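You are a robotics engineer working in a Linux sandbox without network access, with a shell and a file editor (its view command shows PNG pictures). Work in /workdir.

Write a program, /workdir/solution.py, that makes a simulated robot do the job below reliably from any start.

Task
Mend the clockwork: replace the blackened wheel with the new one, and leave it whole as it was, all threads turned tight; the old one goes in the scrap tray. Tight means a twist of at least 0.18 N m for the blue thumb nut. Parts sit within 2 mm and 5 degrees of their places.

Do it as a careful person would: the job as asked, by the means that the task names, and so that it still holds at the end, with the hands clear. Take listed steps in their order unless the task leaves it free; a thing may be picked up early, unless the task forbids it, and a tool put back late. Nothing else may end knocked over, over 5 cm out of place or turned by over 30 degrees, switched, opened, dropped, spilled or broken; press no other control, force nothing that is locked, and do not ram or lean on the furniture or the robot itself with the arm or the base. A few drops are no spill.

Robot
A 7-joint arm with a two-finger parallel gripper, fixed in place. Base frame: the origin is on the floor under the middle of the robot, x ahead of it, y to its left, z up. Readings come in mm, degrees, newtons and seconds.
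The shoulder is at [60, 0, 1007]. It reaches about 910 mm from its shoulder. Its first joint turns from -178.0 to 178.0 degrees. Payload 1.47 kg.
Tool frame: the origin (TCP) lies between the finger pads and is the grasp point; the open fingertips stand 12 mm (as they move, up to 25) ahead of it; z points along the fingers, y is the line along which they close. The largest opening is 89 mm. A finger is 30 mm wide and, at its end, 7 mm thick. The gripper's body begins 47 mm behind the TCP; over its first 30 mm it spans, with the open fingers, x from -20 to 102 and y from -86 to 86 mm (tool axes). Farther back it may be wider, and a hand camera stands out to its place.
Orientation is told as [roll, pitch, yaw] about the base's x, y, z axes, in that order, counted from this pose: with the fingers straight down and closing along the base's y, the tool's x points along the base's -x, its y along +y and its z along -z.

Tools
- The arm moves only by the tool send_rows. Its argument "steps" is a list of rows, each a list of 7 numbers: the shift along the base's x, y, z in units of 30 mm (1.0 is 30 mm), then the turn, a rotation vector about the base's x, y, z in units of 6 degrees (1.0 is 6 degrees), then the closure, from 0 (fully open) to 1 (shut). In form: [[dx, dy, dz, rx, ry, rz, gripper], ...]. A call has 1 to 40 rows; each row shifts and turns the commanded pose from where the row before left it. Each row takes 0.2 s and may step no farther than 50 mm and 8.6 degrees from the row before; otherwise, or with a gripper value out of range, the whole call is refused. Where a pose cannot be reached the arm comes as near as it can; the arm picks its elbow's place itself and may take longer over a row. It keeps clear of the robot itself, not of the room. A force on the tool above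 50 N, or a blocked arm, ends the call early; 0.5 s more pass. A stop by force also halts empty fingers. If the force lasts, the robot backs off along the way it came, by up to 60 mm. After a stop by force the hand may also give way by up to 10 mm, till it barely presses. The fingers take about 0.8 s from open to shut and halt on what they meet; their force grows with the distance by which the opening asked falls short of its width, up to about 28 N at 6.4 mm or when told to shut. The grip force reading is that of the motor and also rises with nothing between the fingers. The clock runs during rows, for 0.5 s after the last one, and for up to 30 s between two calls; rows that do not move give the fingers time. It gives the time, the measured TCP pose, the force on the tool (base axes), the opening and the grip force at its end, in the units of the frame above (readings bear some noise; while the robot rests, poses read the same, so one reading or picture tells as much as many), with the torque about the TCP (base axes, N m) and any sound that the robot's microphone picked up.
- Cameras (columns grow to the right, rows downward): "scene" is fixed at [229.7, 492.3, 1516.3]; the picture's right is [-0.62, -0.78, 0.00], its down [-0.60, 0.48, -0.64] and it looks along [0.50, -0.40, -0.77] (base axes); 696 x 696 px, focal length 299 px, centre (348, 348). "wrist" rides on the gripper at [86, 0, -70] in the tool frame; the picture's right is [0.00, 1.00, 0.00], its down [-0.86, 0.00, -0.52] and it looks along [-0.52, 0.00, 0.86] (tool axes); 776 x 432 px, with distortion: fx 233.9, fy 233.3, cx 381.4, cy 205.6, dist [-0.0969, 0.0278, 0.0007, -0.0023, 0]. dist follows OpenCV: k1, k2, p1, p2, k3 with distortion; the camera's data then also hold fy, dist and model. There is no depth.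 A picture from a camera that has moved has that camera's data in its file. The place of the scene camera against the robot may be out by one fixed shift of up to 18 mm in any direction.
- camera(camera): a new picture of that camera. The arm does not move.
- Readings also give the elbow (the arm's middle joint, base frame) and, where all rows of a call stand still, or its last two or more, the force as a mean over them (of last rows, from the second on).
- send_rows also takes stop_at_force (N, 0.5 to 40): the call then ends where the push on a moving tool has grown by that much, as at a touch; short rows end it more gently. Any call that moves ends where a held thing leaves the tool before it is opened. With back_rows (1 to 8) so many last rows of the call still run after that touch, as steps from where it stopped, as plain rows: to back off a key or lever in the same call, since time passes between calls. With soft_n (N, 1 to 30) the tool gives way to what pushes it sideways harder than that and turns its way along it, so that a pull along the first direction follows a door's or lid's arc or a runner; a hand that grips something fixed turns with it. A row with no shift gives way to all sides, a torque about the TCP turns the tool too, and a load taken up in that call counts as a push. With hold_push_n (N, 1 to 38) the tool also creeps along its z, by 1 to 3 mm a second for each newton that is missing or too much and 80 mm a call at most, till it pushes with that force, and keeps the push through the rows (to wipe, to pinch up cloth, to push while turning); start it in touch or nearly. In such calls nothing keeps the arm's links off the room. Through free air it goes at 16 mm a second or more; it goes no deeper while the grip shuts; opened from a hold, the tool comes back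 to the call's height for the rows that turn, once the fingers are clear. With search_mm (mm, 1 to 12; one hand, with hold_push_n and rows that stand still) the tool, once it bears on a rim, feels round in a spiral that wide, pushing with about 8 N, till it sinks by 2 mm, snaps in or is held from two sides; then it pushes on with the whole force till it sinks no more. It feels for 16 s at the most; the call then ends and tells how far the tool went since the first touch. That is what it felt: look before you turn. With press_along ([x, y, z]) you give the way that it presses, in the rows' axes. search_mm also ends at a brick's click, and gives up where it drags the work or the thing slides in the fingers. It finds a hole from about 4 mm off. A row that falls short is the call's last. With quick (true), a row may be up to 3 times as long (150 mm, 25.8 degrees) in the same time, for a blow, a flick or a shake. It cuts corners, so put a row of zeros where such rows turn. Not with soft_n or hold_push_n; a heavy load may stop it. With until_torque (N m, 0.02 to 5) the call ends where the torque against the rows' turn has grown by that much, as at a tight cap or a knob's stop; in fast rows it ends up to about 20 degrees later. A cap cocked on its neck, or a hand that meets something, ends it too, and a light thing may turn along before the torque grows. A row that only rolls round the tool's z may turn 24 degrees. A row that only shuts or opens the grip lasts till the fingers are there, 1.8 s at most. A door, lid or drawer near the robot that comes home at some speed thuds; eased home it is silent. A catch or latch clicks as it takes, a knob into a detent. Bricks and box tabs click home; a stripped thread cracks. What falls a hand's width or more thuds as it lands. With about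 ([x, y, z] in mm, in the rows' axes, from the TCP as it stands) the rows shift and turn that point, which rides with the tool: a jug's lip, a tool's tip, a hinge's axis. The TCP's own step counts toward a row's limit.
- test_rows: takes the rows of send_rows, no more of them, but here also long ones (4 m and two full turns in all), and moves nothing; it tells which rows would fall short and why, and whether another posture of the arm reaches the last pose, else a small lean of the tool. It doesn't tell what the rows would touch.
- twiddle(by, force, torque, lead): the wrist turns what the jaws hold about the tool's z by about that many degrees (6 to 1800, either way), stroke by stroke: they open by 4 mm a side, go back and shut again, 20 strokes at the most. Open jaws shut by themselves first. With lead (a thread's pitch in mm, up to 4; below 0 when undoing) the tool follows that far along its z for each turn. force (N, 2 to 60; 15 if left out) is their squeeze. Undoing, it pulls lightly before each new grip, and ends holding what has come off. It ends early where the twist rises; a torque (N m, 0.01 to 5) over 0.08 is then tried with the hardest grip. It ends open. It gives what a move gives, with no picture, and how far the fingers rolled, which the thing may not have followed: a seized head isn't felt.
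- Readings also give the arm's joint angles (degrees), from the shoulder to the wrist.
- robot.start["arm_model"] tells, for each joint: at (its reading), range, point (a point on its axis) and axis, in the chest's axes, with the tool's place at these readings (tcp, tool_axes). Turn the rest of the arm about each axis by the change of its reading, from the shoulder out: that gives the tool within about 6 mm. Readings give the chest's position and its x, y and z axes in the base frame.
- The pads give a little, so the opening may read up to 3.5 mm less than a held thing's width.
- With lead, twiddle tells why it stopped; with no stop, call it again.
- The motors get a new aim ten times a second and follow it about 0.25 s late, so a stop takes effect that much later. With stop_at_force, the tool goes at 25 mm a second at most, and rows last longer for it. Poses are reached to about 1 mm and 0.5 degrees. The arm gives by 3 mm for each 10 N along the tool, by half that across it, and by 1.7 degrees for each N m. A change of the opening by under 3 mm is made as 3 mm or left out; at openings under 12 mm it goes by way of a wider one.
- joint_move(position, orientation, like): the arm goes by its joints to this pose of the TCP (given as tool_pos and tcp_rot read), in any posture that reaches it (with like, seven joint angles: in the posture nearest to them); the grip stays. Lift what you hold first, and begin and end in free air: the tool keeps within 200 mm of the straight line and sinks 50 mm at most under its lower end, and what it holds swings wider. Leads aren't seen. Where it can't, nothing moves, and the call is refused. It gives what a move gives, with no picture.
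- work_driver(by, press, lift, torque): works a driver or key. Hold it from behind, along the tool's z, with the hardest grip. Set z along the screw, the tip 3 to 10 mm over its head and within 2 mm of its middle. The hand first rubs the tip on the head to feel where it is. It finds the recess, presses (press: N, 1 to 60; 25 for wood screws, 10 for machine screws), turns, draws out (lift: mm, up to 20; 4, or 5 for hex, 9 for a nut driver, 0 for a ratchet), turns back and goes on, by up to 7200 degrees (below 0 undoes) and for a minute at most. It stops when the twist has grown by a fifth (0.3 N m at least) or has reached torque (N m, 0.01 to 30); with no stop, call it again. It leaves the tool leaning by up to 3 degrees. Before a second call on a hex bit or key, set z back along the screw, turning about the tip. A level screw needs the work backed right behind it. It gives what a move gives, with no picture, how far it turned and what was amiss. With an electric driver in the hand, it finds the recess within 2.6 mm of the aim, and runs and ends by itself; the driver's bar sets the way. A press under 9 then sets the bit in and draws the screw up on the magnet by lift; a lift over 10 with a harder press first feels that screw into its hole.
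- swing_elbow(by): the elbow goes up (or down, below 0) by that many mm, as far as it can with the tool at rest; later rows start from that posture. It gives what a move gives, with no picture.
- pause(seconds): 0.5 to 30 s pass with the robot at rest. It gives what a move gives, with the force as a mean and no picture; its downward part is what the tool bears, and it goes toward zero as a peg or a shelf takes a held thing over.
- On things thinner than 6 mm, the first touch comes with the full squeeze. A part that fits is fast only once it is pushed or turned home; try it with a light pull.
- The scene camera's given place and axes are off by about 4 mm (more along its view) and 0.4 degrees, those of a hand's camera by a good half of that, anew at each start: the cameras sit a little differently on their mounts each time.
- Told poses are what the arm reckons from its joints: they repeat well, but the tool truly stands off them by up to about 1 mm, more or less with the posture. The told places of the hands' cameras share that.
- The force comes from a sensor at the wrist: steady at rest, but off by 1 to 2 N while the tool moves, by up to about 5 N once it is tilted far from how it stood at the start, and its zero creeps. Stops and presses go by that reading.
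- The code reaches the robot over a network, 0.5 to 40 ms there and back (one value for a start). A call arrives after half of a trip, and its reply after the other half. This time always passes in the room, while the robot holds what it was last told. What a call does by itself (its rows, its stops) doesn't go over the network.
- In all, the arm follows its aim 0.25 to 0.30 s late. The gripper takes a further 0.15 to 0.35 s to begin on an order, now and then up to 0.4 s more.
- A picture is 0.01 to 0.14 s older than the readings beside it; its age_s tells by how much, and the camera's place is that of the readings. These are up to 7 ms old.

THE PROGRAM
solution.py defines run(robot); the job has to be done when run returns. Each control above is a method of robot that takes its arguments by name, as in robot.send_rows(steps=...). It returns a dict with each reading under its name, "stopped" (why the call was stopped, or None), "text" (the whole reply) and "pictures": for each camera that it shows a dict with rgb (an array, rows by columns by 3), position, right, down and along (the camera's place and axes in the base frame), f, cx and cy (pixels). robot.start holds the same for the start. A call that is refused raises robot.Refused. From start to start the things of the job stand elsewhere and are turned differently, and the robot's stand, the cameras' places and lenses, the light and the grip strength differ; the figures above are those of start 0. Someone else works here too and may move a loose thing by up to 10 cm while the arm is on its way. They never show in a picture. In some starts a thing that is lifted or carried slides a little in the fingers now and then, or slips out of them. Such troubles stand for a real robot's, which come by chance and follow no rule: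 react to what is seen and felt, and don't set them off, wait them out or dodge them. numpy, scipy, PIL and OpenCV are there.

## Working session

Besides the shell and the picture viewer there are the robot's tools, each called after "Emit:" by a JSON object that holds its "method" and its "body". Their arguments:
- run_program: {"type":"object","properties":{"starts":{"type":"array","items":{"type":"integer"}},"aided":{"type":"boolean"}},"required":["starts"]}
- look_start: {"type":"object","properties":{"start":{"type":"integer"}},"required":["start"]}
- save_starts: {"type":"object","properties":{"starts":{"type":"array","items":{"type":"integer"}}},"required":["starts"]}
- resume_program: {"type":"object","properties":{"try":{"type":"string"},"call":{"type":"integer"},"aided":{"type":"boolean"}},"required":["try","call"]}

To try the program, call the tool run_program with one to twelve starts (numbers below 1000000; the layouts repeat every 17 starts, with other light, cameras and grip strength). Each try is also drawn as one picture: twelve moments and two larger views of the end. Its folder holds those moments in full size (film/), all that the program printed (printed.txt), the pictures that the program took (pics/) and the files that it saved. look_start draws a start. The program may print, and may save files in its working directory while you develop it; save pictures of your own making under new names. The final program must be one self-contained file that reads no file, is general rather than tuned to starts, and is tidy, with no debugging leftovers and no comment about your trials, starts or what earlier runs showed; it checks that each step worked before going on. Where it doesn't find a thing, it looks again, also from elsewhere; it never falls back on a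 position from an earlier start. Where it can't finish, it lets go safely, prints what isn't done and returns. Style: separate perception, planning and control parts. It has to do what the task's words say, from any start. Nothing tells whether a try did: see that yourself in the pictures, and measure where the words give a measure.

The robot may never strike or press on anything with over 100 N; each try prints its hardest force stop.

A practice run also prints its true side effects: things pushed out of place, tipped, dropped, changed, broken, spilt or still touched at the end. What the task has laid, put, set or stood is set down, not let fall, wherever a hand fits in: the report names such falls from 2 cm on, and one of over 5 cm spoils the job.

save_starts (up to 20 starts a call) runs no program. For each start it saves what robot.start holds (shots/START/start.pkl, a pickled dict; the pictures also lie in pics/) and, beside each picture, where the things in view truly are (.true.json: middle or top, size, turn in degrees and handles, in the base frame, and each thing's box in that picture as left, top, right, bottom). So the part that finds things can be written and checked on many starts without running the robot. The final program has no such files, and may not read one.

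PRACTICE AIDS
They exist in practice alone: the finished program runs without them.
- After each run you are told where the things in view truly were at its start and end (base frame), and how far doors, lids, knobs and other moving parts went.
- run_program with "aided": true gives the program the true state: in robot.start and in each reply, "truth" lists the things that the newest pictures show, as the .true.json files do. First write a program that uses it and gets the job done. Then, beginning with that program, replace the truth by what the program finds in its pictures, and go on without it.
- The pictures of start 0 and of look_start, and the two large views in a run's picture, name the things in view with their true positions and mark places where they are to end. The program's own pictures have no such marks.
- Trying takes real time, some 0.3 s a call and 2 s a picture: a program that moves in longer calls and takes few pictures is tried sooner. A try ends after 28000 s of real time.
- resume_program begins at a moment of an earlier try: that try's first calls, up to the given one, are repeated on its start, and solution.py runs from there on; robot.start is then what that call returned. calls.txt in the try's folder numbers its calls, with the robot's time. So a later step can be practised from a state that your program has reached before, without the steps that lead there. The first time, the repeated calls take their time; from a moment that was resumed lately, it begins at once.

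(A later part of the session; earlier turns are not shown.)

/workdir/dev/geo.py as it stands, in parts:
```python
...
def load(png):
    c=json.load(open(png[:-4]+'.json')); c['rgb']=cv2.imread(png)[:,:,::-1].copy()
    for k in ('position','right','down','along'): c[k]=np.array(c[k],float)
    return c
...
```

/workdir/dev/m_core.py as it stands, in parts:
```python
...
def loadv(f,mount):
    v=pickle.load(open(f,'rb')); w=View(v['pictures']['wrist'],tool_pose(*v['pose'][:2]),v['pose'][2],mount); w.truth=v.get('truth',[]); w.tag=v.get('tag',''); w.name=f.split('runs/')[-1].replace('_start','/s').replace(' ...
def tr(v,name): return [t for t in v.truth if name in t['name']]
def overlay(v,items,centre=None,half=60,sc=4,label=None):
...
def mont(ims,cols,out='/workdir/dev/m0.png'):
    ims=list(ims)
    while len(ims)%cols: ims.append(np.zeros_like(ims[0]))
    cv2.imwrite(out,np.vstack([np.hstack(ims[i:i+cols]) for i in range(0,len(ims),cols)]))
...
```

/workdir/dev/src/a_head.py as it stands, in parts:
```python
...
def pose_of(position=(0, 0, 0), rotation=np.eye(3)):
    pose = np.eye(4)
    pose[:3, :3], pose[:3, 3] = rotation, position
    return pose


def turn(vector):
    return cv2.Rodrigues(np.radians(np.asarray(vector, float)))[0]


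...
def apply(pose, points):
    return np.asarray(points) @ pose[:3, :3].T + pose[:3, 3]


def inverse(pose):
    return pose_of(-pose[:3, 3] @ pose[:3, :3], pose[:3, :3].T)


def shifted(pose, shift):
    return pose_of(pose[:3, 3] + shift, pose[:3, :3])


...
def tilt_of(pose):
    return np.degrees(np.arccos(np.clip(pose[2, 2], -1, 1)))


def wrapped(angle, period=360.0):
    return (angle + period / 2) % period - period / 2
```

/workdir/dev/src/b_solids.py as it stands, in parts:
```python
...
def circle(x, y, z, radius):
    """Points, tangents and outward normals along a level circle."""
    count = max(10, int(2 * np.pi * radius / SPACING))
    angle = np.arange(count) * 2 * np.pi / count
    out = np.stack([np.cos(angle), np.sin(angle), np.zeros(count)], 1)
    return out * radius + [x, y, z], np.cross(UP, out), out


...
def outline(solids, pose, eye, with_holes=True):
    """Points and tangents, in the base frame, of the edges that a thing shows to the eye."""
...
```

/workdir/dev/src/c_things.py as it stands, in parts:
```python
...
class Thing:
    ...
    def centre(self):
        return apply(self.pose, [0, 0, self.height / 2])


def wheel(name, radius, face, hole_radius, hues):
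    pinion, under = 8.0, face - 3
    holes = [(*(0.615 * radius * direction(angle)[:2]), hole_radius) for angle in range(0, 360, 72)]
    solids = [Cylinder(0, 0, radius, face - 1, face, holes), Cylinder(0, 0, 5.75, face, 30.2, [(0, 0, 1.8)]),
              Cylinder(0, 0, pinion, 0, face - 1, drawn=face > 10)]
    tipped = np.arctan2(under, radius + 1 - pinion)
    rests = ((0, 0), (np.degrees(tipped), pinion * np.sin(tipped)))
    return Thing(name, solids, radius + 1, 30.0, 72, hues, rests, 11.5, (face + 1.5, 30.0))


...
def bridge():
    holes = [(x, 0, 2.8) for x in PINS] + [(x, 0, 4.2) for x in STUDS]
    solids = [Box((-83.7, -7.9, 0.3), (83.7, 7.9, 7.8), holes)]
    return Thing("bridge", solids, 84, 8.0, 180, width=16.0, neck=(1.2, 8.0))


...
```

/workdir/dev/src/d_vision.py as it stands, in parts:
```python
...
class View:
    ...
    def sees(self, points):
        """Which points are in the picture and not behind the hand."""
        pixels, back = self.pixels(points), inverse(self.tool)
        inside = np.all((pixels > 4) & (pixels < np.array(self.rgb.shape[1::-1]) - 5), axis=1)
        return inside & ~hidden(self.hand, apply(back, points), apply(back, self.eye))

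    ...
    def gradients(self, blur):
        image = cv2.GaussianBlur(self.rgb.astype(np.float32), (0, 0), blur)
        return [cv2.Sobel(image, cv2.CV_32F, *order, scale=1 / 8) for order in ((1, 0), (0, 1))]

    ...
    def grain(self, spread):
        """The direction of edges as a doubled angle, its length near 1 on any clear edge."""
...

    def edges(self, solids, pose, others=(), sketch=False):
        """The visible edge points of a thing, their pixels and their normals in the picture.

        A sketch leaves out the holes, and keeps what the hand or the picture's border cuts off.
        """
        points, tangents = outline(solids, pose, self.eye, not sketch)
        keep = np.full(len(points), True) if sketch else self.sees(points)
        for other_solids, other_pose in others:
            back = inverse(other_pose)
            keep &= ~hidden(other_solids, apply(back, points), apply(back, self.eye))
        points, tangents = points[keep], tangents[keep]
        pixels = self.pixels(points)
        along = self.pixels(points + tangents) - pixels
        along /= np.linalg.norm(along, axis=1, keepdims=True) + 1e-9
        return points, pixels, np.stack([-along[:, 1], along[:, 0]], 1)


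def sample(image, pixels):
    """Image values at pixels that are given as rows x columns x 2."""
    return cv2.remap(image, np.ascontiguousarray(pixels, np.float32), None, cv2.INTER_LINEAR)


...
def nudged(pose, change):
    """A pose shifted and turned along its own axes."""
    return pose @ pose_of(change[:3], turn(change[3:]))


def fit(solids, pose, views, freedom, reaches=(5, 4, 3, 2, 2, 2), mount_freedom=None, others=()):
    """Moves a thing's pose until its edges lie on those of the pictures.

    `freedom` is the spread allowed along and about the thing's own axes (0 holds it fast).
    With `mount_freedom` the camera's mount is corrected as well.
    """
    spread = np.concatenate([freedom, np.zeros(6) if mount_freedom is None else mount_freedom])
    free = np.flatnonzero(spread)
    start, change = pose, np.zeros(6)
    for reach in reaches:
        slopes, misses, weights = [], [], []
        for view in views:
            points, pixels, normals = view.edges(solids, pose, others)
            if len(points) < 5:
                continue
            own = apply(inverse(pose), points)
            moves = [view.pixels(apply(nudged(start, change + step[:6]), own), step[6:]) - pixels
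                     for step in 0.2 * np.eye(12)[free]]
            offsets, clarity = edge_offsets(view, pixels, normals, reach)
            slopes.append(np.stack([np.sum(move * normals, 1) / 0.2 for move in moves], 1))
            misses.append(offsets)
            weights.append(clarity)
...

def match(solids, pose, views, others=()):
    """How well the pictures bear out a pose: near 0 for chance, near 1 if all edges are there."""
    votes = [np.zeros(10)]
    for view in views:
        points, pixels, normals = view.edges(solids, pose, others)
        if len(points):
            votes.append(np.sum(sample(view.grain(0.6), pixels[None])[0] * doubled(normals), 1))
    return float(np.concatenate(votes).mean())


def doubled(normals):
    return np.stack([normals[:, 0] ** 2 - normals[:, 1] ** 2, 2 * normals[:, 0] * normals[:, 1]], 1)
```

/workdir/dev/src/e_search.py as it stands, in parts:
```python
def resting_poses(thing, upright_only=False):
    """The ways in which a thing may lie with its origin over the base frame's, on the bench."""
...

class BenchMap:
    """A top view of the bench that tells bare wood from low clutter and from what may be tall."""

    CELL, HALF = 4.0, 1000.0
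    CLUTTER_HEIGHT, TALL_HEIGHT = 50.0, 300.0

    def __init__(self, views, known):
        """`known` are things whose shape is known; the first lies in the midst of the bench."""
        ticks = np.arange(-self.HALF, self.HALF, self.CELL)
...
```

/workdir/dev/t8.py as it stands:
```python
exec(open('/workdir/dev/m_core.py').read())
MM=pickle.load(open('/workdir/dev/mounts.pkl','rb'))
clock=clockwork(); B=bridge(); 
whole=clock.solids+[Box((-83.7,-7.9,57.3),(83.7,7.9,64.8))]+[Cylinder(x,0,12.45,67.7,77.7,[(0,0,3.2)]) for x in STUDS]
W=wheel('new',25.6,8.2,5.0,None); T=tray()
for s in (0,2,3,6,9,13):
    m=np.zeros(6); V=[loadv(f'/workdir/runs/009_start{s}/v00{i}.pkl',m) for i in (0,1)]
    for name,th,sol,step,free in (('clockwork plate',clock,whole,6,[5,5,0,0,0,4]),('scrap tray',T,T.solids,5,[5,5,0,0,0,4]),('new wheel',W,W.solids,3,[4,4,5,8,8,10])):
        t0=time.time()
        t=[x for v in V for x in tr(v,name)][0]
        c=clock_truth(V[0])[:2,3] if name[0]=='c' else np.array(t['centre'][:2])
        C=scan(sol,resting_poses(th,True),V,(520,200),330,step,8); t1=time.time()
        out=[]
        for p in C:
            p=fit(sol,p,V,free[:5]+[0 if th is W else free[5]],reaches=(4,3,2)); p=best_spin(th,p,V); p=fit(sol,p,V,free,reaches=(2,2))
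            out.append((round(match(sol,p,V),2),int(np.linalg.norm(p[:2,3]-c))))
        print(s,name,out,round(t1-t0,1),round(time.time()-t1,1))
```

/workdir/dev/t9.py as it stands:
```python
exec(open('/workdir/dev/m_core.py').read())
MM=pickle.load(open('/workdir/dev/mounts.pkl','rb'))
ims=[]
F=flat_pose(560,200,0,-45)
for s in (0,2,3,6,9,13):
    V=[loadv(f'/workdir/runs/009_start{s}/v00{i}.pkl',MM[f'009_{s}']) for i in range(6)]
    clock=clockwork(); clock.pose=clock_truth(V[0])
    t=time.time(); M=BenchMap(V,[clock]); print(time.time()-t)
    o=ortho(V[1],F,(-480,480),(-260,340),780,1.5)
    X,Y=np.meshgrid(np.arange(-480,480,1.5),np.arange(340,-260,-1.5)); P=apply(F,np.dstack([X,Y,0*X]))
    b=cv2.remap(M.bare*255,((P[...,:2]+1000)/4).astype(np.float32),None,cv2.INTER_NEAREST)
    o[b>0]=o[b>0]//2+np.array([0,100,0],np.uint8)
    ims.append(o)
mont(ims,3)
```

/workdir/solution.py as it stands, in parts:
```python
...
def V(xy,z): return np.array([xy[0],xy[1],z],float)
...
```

View /workdir/dev/m0.png

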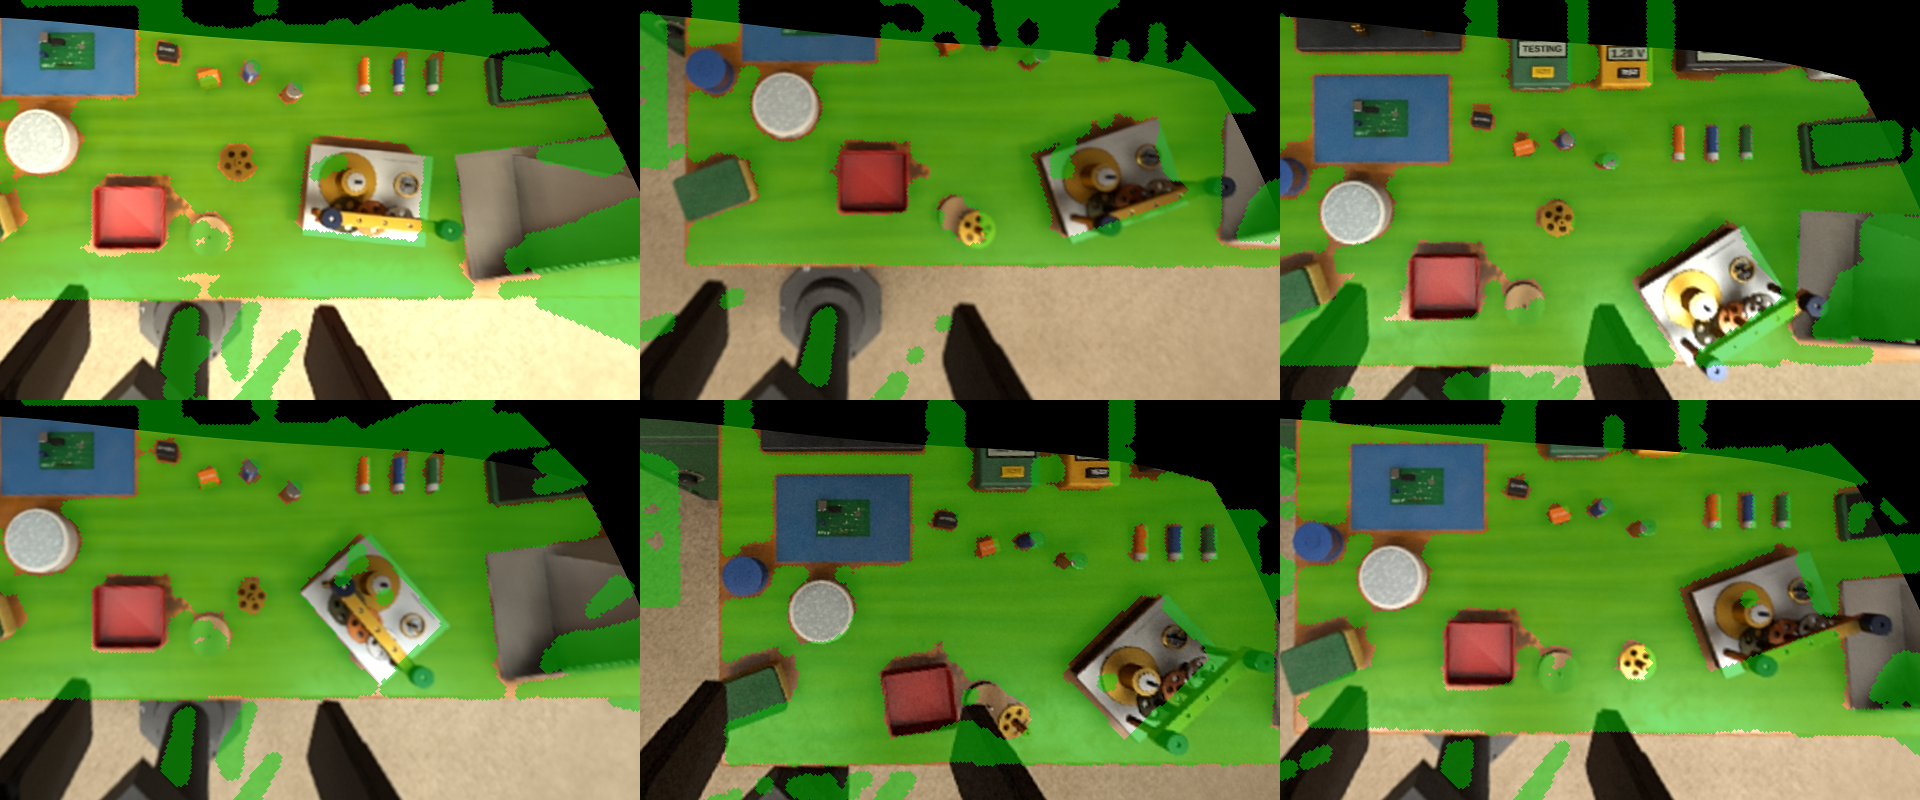

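```bash
cd /workdir; python - <<'E'
p='/workdir/dev/src/e_search.py'; s=open(p).read()
s=s[:s.index('class BenchMap')]
s+='''def hsv(rgb):
    return cv2.cvtColor(np.float32(rgb), cv2.COLOR_RGB2HSV)


def colour_at(view, points):
    """The median hue, saturation and value of a picture at the points that it shows, or None."""
    points = points[view.sees(points)]
    if len(points) < 5:
        return None
    return hsv(np.median(sample(view.rgb, view.pixels(points)[None]), 1, keepdims=True))[0, 0]


def keep_large(mask, area):
    """The connected patches of a mask that have at least so many cells."""
    _, labels, stats, _ = cv2.connectedComponentsWithStats(mask.astype(np.uint8), connectivity=4)
    return (stats[:, cv2.CC_STAT_AREA] >= area)[labels] & (labels > 0)


class BenchMap:
    """A top view that tells the bare bench from low clutter and from what may be tall."""

    CELL, HALF = 4.0, 1000.0
    CLUTTER_HEIGHT, TALL_HEIGHT = 50.0, 300.0

    def __init__(self, views, clock):
        ticks = np.arange(-self.HALF, self.HALF, self.CELL)
        self.points = np.dstack([*np.meshgrid(ticks, ticks), np.full((len(ticks),) * 2, BENCH)])
        ring = circle(*apply(clock.pose, [0, 30, 0]), 150)[0]
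        colours = [colour_at(view, ring) for view in views]
        wood = np.median([colour for colour in colours if colour is not None], 0)
        votes, voters = np.sum([self.vote(view, wood) for view in views], 0)
        self.bare = keep_large((votes > 0) & (votes >= 0.5 * voters), 1500)

    def vote(self, view, wood):
        """The cells that a view shows as bare wood, and those that it can judge; glare is not judged."""
        hue, saturation, value = cv2.split(hsv(cv2.GaussianBlur(view.rgb, (0, 0), 1.0)))
        slope = np.sqrt(sum(np.sum(part ** 2, 2) for part in view.gradients(1.0)))
        smooth = slope < 3 + value / 45
        like_wood = smooth & (np.abs(wrapped(hue - wood[0])) < 10) & (saturation > 0.7 * wood[1])
        glare = smooth & ~like_wood & (value > wood[2])
        pixels = view.pixels(self.points)
        steep = np.linalg.norm((self.points - view.eye)[..., :2], axis=2) < 1.7 * (view.eye[2] - BENCH)
        judged = steep & (sample(view.clear & ~glare, pixels) > 0)
        shown = (judged & (sample(like_wood.astype(np.uint8), pixels) > 0)).astype(np.uint8)
        return keep_large(cv2.morphologyEx(shown, cv2.MORPH_OPEN, self.disc(8)), 500), judged

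    def disc(self, radius):
        size = 2 * int(round(radius / self.CELL)) + 1
        return cv2.getStructuringElement(cv2.MORPH_ELLIPSE, (size, size))
'''
open(p,'w').write(s)
E
sed -i 's/BenchMap(V,\[clock\])/BenchMap(V,clock)/; s/M.bare\*255/M.bare.astype(np.uint8)*255/' dev/t9.py; python dev/t9.py
```

```text
0.4055025577545166
0.3804337978363037
0.37626147270202637
0.3331010341644287
0.4019355773925781
0.4257028102874756
```

View /workdir/dev/m0.png

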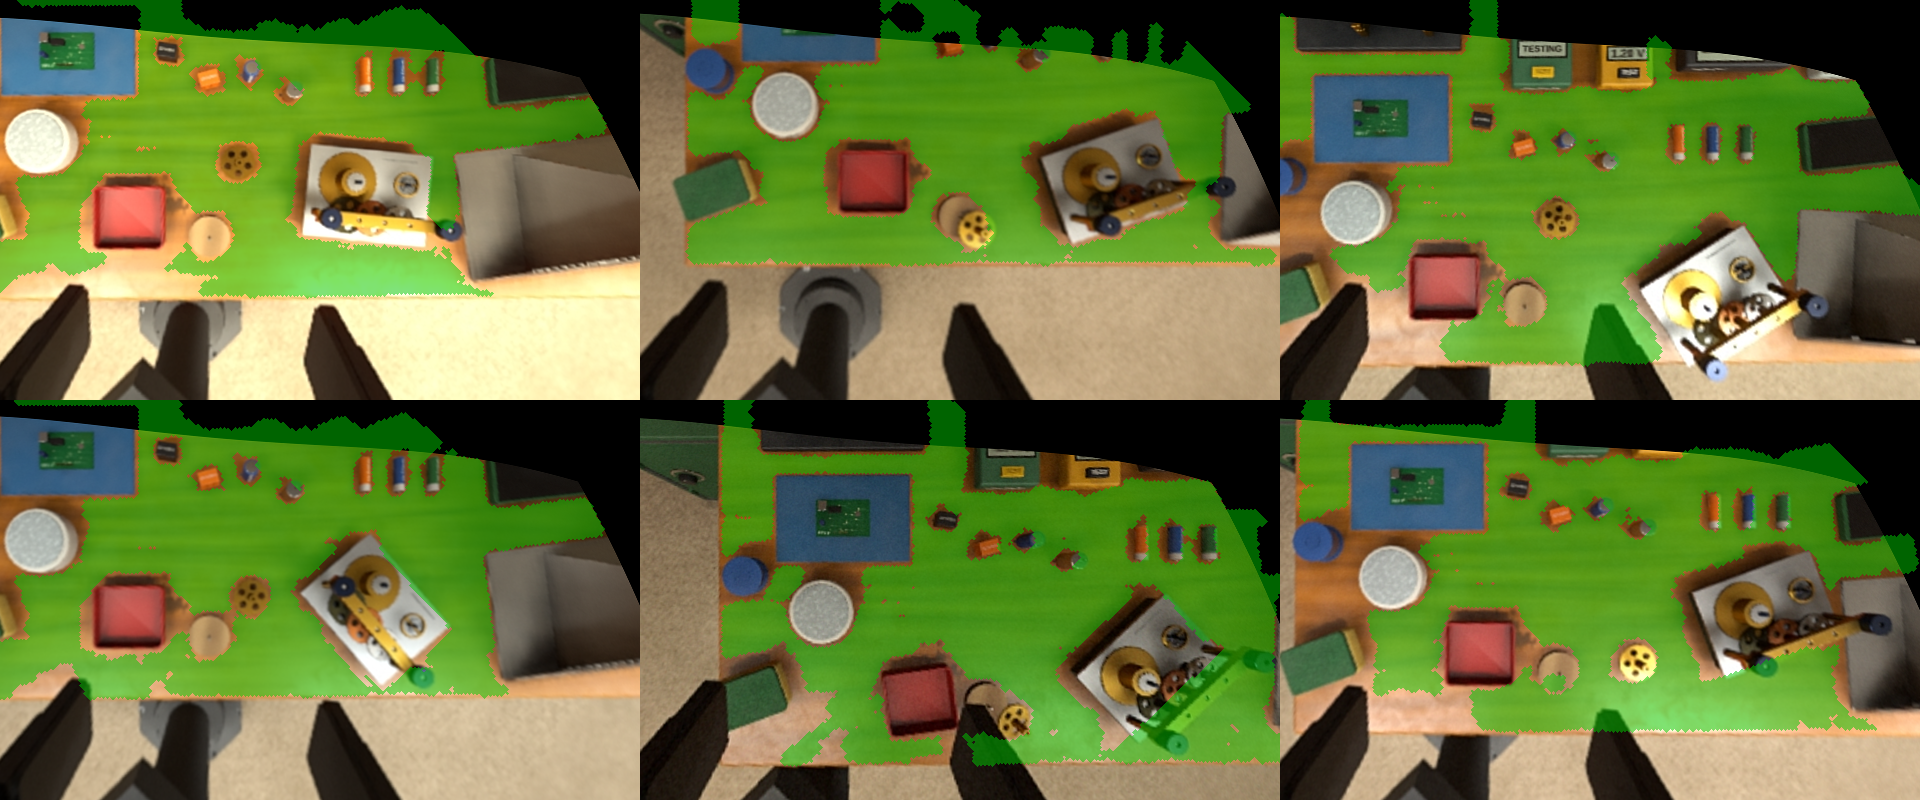

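```bash
cd /workdir
python - <<'E'
p='/workdir/dev/src/e_search.py'; s=open(p).read()
tail=s[s.index('def hsv(rgb)'):]
s='''def resting_poses(thing, levels=(0,), upright_only=False):
    """The ways in which a thing may lie at these heights over the bench, above the base's origin."""
    poses = []
    for (tilt, lift), level in product(thing.rests[:1 if upright_only else None], levels):
        period = 360 if tilt else thing.period * (thing.period > 90)
        for yaw in np.arange(0, max(period, 1), 20 if thing.radius < 40 else 6):
            poses.append(pose_of((0, 0, BENCH + level + lift), turn(yaw * UP) @ turn((0, tilt, 0))))
    return poses


def scan(solids, poses, views, centre, radius, step, count):
    """The best few placings of the poses on a grid round a centre, by their sketched edges."""
    tiles = int(np.ceil(2 * radius / (32 * step)))
    side = 2 * radius / tiles
    ticks = np.arange(step / 2, side, step) - side / 2
    shifts = np.array([(x, y, 0) for x in ticks for y in ticks], np.float32)
    found = []
    for column, row in product(np.arange(tiles) - (tiles - 1) / 2, repeat=2):
        middle = np.array([centre[0] + column * side, centre[1] + row * side, 0])
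        placed = [shifted(pose, middle) for pose in poses]
        ground = shifts + placed[0][:3, 3]
        cover, scores = np.zeros(len(shifts)), np.zeros((len(poses), len(shifts)))
        for view in views:
            seen = view.sees(ground) if radius > 20 else True
            if not np.any(seen):
                continue
            cover += seen
            depth = np.linalg.norm(ground.mean(0) - view.eye)
            field = view.grain(max(0.6, round(0.8 * step * view.focal[0] / depth) / 2))
            for score, pose in zip(scores, placed):
                points, _, normals = view.edges(solids, pose, sketch=True)
                pick = np.linspace(0, len(points) - 1, min(len(points), 60)).astype(int)
                pixels = view.pixels(shifts[:, None] + points[pick].astype(np.float32))
                score += seen * np.einsum("ijk,jk->i", sample(field, pixels), doubled(normals[pick])) / len(pick)
        scores /= cover + 0.3
        for index in np.argsort(-scores.max(0))[:20 * count]:
            best = scores[:, index].argmax()
            found.append((scores[best, index], shifted(placed[best], shifts[index])))
    chosen = []
    for score, pose in sorted(found, key=lambda item: -item[0]):
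        if score > 0 and all(np.linalg.norm(pose[:2, 3] - other[:2, 3]) > 2.5 * step for other in chosen):
            chosen.append(pose)
            if len(chosen) == count:
                break
    return chosen


def refine(thing, pose, views, shift, rise, tilt, others=()):
    """Fits a thing from a rough pose, allowing so much shift, rise and tilt; gives score and pose."""
    has_holes = 0 < thing.period < 90
    spin = 5 * (thing.period > 0)
    pose = fit(thing.solids, pose, views, [shift, shift, rise, tilt, tilt, spin * (not has_holes)],
               (5, 4, 3), others=others, with_holes=not has_holes)
    if has_holes:
        pose = max((nudged(pose, [0, 0, 0, 0, 0, angle]) for angle in range(0, thing.period, 9)),
                   key=lambda spun: match(thing.solids, spun, views, others, blur=1.5))
    pose = fit(thing.solids, pose, views, [shift, shift, rise, tilt, tilt, spin], (3, 2, 2), others=others)
    return match(thing.solids, pose, views, others), pose


'''+tail
open(p,'w').write(s)
p='/workdir/dev/src/d_vision.py'; s=open(p).read()
s=s.replace('''    def edges(self, solids, pose, others=(), sketch=False):
        """The visible edge points of a thing, their pixels and their normals in the picture.

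        A sketch leaves out the holes, and keeps what the hand or the picture's border cuts off.
        """
        points, tangents = outline(solids, pose, self.eye, not sketch)''','''    def edges(self, solids, pose, others=(), with_holes=True, sketch=False):
        """The visible edge points of a thing, their pixels and their normals in the picture.

        `others` are (solids, pose) that may hide it. A sketch has no holes, and keeps what the
        hand or the picture's border cuts off.
        """
        points, tangents = outline(solids, pose, self.eye, with_holes and not sketch)''')
s=s.replace("mount_freedom=None, others=()):","mount_freedom=None, others=(),\n        with_holes=True):").replace('''            points, pixels, normals = view.edges(solids, pose, others)
            if len(points) < 5:''','''            points, pixels, normals = view.edges(solids, pose, others, with_holes)
            if len(points) < 5:''')
s=s.replace("def match(solids, pose, views, others=()):","def match(solids, pose, views, others=(), blur=0.6):").replace("view.grain(0.6)","view.grain(blur)")
open(p,'w').write(s)
E
cat >> dev/m_core.py <<'E'
def parts(): return dict(new=wheel('new',25.6,8.2,5.0,None),black=wheel('black',25.6,8.2,5.0,None),copper=wheel('copper',23.3,14.2,4.65,None),silver=wheel('silver',20.5,20.3,3.85,None),nut=nut('nut'),bridge=bridge())
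MM=pickle.load(open('/workdir/dev/mounts.pkl','rb')) if os.path.exists('/workdir/dev/mounts.pkl') else {}
E
cat > dev/t10.py <<'E'
exec(open('/workdir/dev/m_core.py').read())
P=parts(); ims=[]
for run,idx,name in (('009_9',(6,7,8),'new'),('009_2',(6,7,8),'new'),('009_6',(6,7,8),'new'),('010_0',(44,),'silver'),('010_0',(29,30,44,45),'silver'),('010_4',(48,),'silver'),('009_9',(0,1),'new'),('009_2',(0,1),'new')):
    a,s=run.split('_'); V=[loadv(f'/workdir/runs/{a}_start{s}/v{i:03d}.pkl',MM[run]) for i in idx]
    t=[x for v in V for x in tr(v,name)][0]; th=P[name]; t0=time.time()
    C=scan(th.solids,resting_poses(th,(0,5,10)),V,np.array(t['centre'][:2])+[30,-40],120,3,6); t1=time.time()
    R=[refine(th,p,V,4,4,8) for p in C]
    print(run,name,t['centre'],t['tilt'],[(round(sc,2),int(np.linalg.norm(apply(p,[0,0,15])-t['centre'])),int(tilt_of(p))) for sc,p in R],round(t1-t0,1),round(time.time()-t1,1))
    p=max(R,key=lambda r:r[0])[1]; print('    ',apply(p,[0,0,15]).round(1),tilt_of(p).round(1))
    ims.append(overlay(V[-1],[(th.solids,p)],apply(p,[0,0,15]),50,4))
mont(ims,4)
E
python dev/t10.py
```

```text
009_9 new [516.0, 47.0, 796.0] 12 [(0.76, 0, 12), (0.75, 0, 12), (0.2, 53, 14), (0.19, 52, 12), (0.17, 142, 15), (0.2, 13, 19)] 7.1 0.5
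     [516.5  46.5 795.8] 12.5
009_2 new [573.0, 186.0, 805.0] 0 [(0.65, 0, 0), (0.21, 141, 16), (0.21, 148, 4), (0.53, 2, 6), (0.23, 14, 20), (0.21, 10, 5)] 4.9 0.5
     [572.1 186.4 805.3] 0.2
009_6 new [518.0, 304.0, 795.0] 0 [(0.72, 1, 0), (0.54, 6, 0), (0.26, 160, 20), (0.24, 168, 19), (0.28, 3, 13), (0.17, 84, 2)] 5.5 0.5
     [517.2 304.7 794.9] 0.1
010_0 silver [521.0, 483.0, 795.0] 53 [(0.24, 76, 5), (0.19, 164, 49), (0.19, 85, 52), (0.37, 152, 49), (0.19, 165, 7), (0.21, 168, 48)] 1.9 0.2
     [657.5 550.7 796.1] 49.2
010_0 silver [521.0, 483.0, 795.0] 53 [(0.28, 149, 52), (0.46, 1, 53), (0.27, 173, 50), (0.32, 142, 49), (0.33, 71, 54), (0.26, 159, 50)] 8.4 1.1
     [521.6 482.5 793.6] 53.3
010_4 silver [329.0, 298.0, 795.0] 54 [(0.38, 71, 11), (0.32, 76, 5), (0.27, 67, 50), (0.25, 69, 52), (0.41, 132, 53), (0.64, 133, 48)] 2.0 0.2
     [436.2 376.8 794.9] 48.4
009_9 new [516.0, 47.0, 796.0] 12 [(0.56, 1, 13), (0.56, 1, 13), (0.15, 56, 21), (0.54, 1, 12), (0.2, 49, 16), (0.56, 1, 13)] 4.2 0.4
     [517.   46.9 795.3] 13.6
009_2 new [573.0, 186.0, 805.0] 0 [(0.49, 1, 0), (0.35, 9, 8), (0.21, 135, 17), (0.2, 140, 20), (0.21, 17, 18), (0.25, 19, 20)] 4.2 0.4
     [572.1 186.5 803.6] 0.8
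```

View /workdir/dev/m0.png

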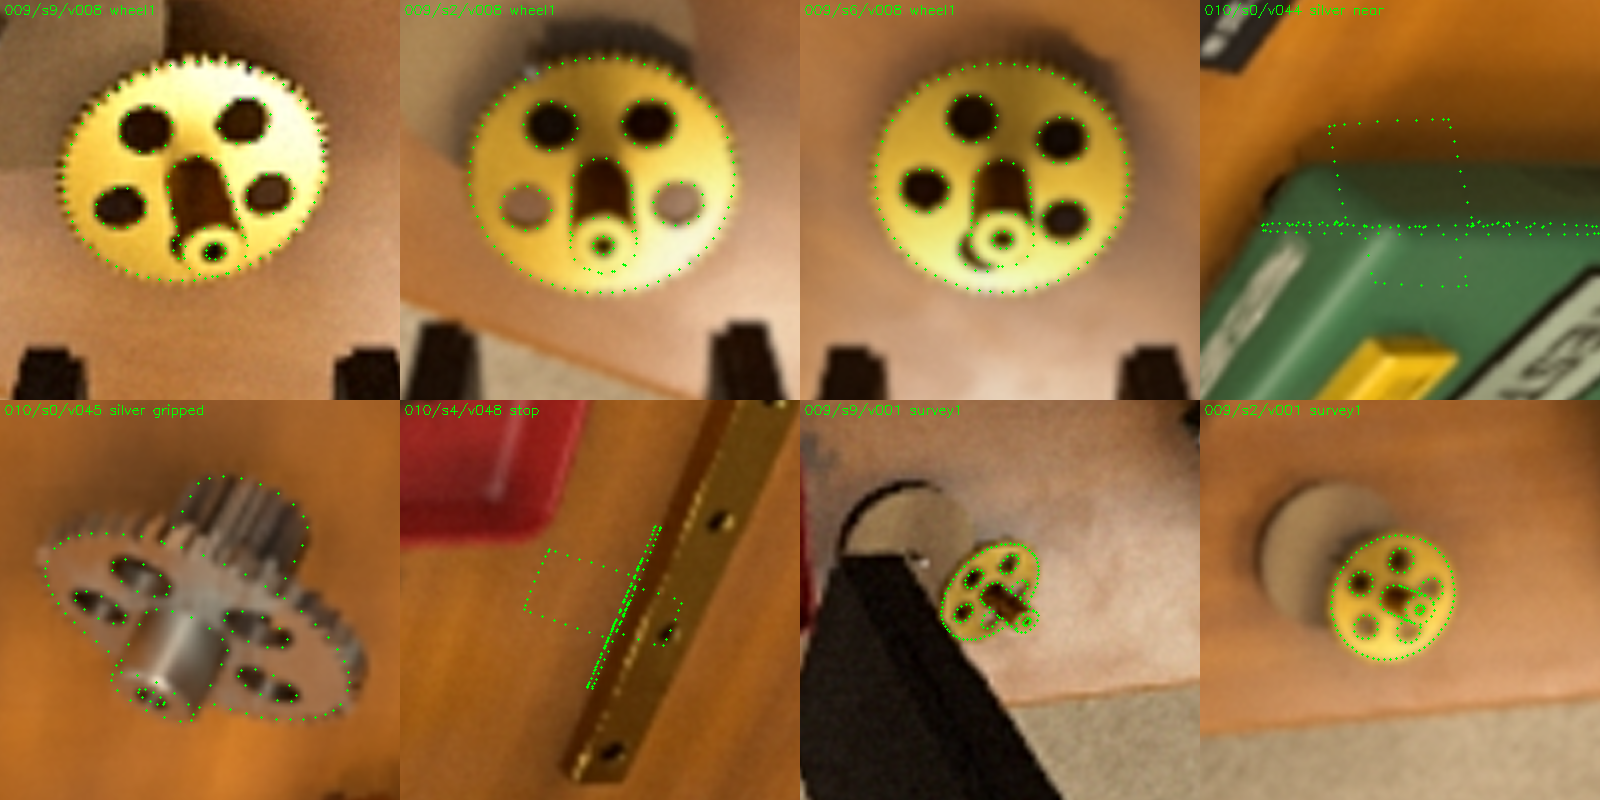

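```bash
cd /workdir; python - <<'E'
p='/workdir/dev/src/d_vision.py'; s=open(p).read()
s=s[:s.index('def match(')]+'''def ballot(normals):
    """Normals as doubled angles, weighted so that no one direction of edge outvotes the others."""
    doubled = np.stack([normals[:, 0] ** 2 - normals[:, 1] ** 2, 2 * normals[:, 0] * normals[:, 1]], 1)
    crowding = np.mean(np.exp(3 * (doubled @ doubled.T - 1)), 1)
    weights = 1 / np.maximum(crowding, 0.15)
    return doubled * (weights / weights.mean())[:, None]


def match(solids, pose, views, others=(), blur=0.6):
    """How well the pictures bear out a pose: near 0 for chance, near 1 if all edges are there."""
    votes = [np.zeros(10)]
    for view in views:
        points, pixels, normals = view.edges(solids, pose, others)
        if len(points):
            votes.append(np.sum(sample(view.grain(blur), pixels[None])[0] * ballot(normals), 1))
    return float(np.concatenate(votes).mean())


'''
open(p,'w').write(s)
p='/workdir/dev/src/e_search.py'; s=open(p).read()
s=s.replace("doubled(normals[pick])","ballot(normals[pick])")
open(p,'w').write(s)
p='/workdir/dev/src/c_things.py'; s=open(p).read()
s=s.replace("pinion, under = 8.0","pinion, under = 8.6")
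open(p,'w').write(s)
E
python dev/t10.py | grep -v '^    '
cat > dev/t11.py <<'E'
exec(open('/workdir/dev/m_core.py').read())
P=parts(); ims=[]
names={'nut':'thumb nut','bridge':'bridge','silver':'silver','copper':'copper','black':'blackened','new':'new wheel'}
for s in (0,4,6,8):
  for f in sorted(glob.glob(f'/workdir/runs/010_start{s}/v*.pkl')):
    v=loadv(f,MM[f'010_{s}']); w=v.tag.split()
    if len(w)<2 or w[1] not in('hover','carried') or v.opening<8: continue
    th=P[w[0]]; t=min(tr(v,names[w[0]]),key=lambda t:np.linalg.norm(np.array(t['centre'])-v.tool[:3,3]))
    depth={'nut':27,'bridge':25}.get(w[0],46)
    nom=v.tool@pose_of((0,0,depth),FINGERS_DOWN)
    R=[refine(th,nudged(nom,[0,0,-d,0,0,0]),[v],2,3,4) for d in (-3,0,3,6)]
    sc,p=max(R,key=lambda r:r[0]); tl=apply(pose_of(rotation=v.tool[:3,:3].T),p[:3,2])
    q=pose_of(p[:3,3],nom[:3,:3]) ; q=shifted(q,apply(p,[0,0,th.height*.6])-apply(q,[0,0,th.height*.6]))
    sc2,q=refine(th,q,[v],2,3,0)
    c=apply(q,[0,0,th.height/2])
    print(v.name,v.tag.ljust(15),[round(r[0],2) for r in R],'tilt',np.degrees(tl[:2]).round(1),'held',apply(inverse(v.tool),q[:3,3]).round(1),round(sc2,2),'err',(c-t['centre']).round(1),t['tilt'])
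    if s in(4,6) and (w[1]=='hover' or w[0] in('nut','bridge','black')): ims.append(overlay(v,[(th.solids,q)],apply(q,[0,0,th.height/2]),50,4))
mont(ims[:12],4)
E
python dev/t11.py
```

```text
009_9 new [516.0, 47.0, 796.0] 12 [(0.76, 0, 12), (0.75, 0, 12), (0.19, 54, 17), (0.17, 54, 19), (0.17, 142, 15), (0.13, 139, 4)] 6.4 0.7
009_2 new [573.0, 186.0, 805.0] 0 [(0.65, 0, 0), (0.22, 141, 16), (0.23, 148, 4), (0.53, 2, 6), (0.22, 14, 21), (0.22, 131, 19)] 7.3 0.8
009_6 new [518.0, 304.0, 795.0] 0 [(0.72, 1, 0), (0.54, 6, 0), (0.23, 172, 18), (0.28, 3, 14), (0.17, 84, 2), (0.17, 78, 13)] 6.7 0.8
010_0 silver [521.0, 483.0, 795.0] 53 [(0.19, 87, 53), (0.18, 85, 52), (0.21, 169, 65), (0.22, 75, 5), (0.2, 161, 51), (0.19, 165, 7)] 1.9 0.2
010_0 silver [521.0, 483.0, 795.0] 53 [(0.46, 2, 53), (0.17, 82, 56), (0.16, 87, 51), (0.16, 171, 55), (0.22, 11, 53), (0.2, 76, 47)] 8.4 0.9
010_4 silver [329.0, 298.0, 795.0] 54 [(0.38, 71, 11), (0.29, 67, 49), (0.32, 76, 5), (0.32, 71, 54), (0.21, 56, 46), (0.18, 68, 58)] 1.9 0.3
009_9 new [516.0, 47.0, 796.0] 12 [(0.55, 1, 13), (0.55, 1, 13), (0.17, 56, 20), (0.54, 1, 12), (0.55, 1, 13), (0.21, 133, 17)] 4.2 0.5
009_2 new [573.0, 186.0, 805.0] 0 [(0.5, 1, 0), (0.32, 9, 6), (0.21, 135, 16), (0.19, 140, 19), (0.26, 19, 21), (0.2, 17, 18)] 4.3 0.5
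010/s0/v002 nut carried     [0.11, 0.47, 0.48, 0.49] tilt [ 0.8 -2.2] held [-0.5 -0.9 31.7] 0.47 err [-0.1 -0.9 -0.7] 0
010/s0/v006 nut carried     [0.07, 0.47, 0.47, 0.47] tilt [-1.  -1.3] held [-0.8 -1.3 30.1] 0.47 err [-0.5 -1.4 -0.3] 0
010/s0/v011 bridge carried  [0.36, 0.57, 0.28, 0.27] tilt [0.6 1. ] held [-0.6 -1.  25.6] 0.57 err [-0.4 -0.9  0.7] 0
010/s0/v019 silver carried  [0.22, 0.39, 0.39, 0.27] tilt [0.5 0.3] held [ 1.5 -0.3 44.9] 0.4 err [-0.7  0.7  0.6] 0
010/s0/v024 copper carried  [0.39, 0.41, 0.25, 0.15] tilt [-1.9 -0. ] held [ 1.8 -0.1 43.9] 0.4 err [-1.4  1.2  1.2] 1
010/s0/v029 black carried   [0.45, 0.51, 0.47, 0.31] tilt [ 0.8 -1.7] held [ 3.1 -1.  41.8] 0.53 err [-3.3  2.2  3.4] 0
010/s0/v037 new hover       [0.45, 0.45, 0.41, 0.43] tilt [-1.6 -1.5] held [ 1.8 -0.4 44.8] 0.4 err [-1.4  1.2  1. ] 1
010/s0/v042 copper hover    [0.41, 0.44, 0.44, 0.29] tilt [-2.9 -1.4] held [ 4.6 -1.4 40.4] 0.44 err [-3.4  2.   4.4] 1
010/s4/v002 nut carried     [0.1, 0.43, 0.43, 0.43] tilt [-0.2 -1.8] held [-0.3 -0.7 29.6] 0.43 err [-1.6 -0.8  1. ] 0
010/s4/v006 nut carried     [0.43, 0.44, 0.46, 0.46] tilt [ 2.6 -1.6] held [-0.1 -0.5 29. ] 0.43 err [-0.9  0.3  0.7] 0
010/s4/v011 bridge carried  [0.41, 0.54, 0.54, 0.27] tilt [0.4 3.7] held [ 0.7 -0.3 25.7] 0.54 err [-0.4 -0.6 -0.6] 0
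010/s4/v019 silver carried  [0.2, 0.41, 0.41, 0.22] tilt [ 0.1 -1.5] held [ 0.4 -0.8 46.8] 0.41 err [-0.8 -2.  -0.1] 1
010/s4/v024 copper carried  [0.34, 0.34, 0.23, 0.2] tilt [-2.9 -1. ] held [ 1.8  0.  43.4] 0.34 err [-1.3  0.6  1.9] 0
010/s4/v029 black carried   [0.47, 0.52, 0.52, 0.43] tilt [ 0.8 -0.9] held [ 4.4 -0.7 42.1] 0.52 err [-3.1  1.7  3.1] 0
010/s4/v037 new hover       [0.38, 0.38, 0.38, 0.15] tilt [0.4 0.8] held [ 3.8 -0.9 42.3] 0.39 err [-3.7  0.4  3.2] 1
010/s4/v042 copper hover    [0.44, 0.44, 0.46, 0.45] tilt [ 0.8 -0.1] held [ 4.6 -0.3 41.2] 0.47 err [-5.3  1.7  4.6] 0
010/s6/v002 nut carried     [0.11, 0.45, 0.46, 0.46] tilt [ 0.4 -2.8] held [ 0.2 -0.9 30.4] 0.45 err [-1.   0.5 -0.2] 0
010/s6/v006 nut carried     [0.07, 0.43, 0.43, 0.44] tilt [ 0.1 -2.9] held [ 0.1 -0.8 28.9] 0.42 err [-0.5  0.6  0.3] 0
010/s6/v011 bridge carried  [0.41, 0.49, 0.49, 0.29] tilt [0.7 3.9] held [-0.2 -0.9 27.8] 0.54 err [-1.   0.6 -0.4] 0
010/s6/v019 silver carried  [0.45, 0.45, 0.46, 0.25] tilt [-0.2  0.1] held [-0.8 -1.1 47.4] 0.45 err [-0.1 -0.8 -2.1] 0
010/s6/v024 copper carried  [0.07, 0.35, 0.36, 0.36] tilt [-3.3 -1.2] held [ 1.5 -0.7 47.5] 0.35 err [-1.6  1.2  0.4] 0
010/s6/v029 black carried   [0.49, 0.51, 0.48, 0.33] tilt [ 1.1 -0.8] held [ 3.5 -1.4 41.4] 0.52 err [-3.4  1.9  4.3] 1
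010/s6/v037 new hover       [0.44, 0.44, 0.39, 0.15] tilt [-1.2 -1.8] held [ 1.  -0.2 42.5] 0.45 err [0.1 1.9 2.2] 1
010/s6/v043 copper hover    [0.11, 0.46, 0.46, 0.44] tilt [ 1.  -2.7] held [ 3.9 -0.8 46.3] 0.44 err [-0.6  3.5  4.3] 1
010/s8/v002 nut carried     [0.09, 0.4, 0.4, 0.41] tilt [-0.5 -1.5] held [ 0.7 -0.5 28.9] 0.41 err [-1.5 -0.3  0.1] 0
010/s8/v006 nut carried     [0.09, 0.39, 0.4, 0.43] tilt [ 1.6 -2.9] held [ 0.7 -0.3 30.6] 0.4 err [-0.4  0.3 -0.1] 0
010/s8/v011 bridge carried  [0.39, 0.56, 0.57, 0.28] tilt [0.6 1. ] held [ 1.  -0.1 24.4] 0.55 err [-1.3  0.5  0.6] 0
010/s8/v019 silver carried  [0.2, 0.38, 0.4, 0.21] tilt [-0.5 -0.7] held [ 2.2  0.3 45.1] 0.35 err [-1.4  1.7  1.7] 1
010/s8/v024 copper carried  [0.38, 0.37, 0.39, 0.24] tilt [-1.8 -0.6] held [ 2.1  0.3 44.9] 0.37 err [-1.4  1.8  1.3] 0
010/s8/v029 black carried   [0.45, 0.45, 0.45, 0.24] tilt [-2.3 -2.2] held [ 4.4 -0.4 41.6] 0.51 err [-3.8  2.4  3. ] 0
010/s8/v037 new hover       [0.24, 0.42, 0.41, 0.36] tilt [0.1 0.8] held [ 4.2 -0.6 42.6] 0.42 err [-3.8  1.6  3.3] 1
010/s8/v042 copper hover    [0.1, 0.5, 0.42, 0.32] tilt [-1.5  0.8] held [ 6.4 -0.2 41.2] 0.49 err [-4.9  2.6  4.9] 1
010/s8/v047 silver hover    [0.09, 0.36, 0.35, 0.2] tilt [ 0.  -0.3] held [ 5.3 -0.2 42.9] 0.39 err [-4.6  2.8  4.1] 1
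010/s8/v052 bridge hover    [0.4, 0.65, 0.65, 0.34] tilt [ 0.1 -0.3] held [ 1.7 -0.5 24.4] 0.65 err [-1.5  0.3  0.6] 0
010/s8/v057 nut hover       [0.19, 0.33, 0.32, 0.31] tilt [-2.1  1.3] held [ 0.6  1.  29.4] 0.31 err [-1.3  0.6 -0.6] 0
010/s8/v067 nut hover       [0.06, 0.36, 0.36, 0.34] tilt [-2.1 -1.3] held [-0.7  0.5 31.4] 0.35 err [-1.  -0.  -0.3] 0
```

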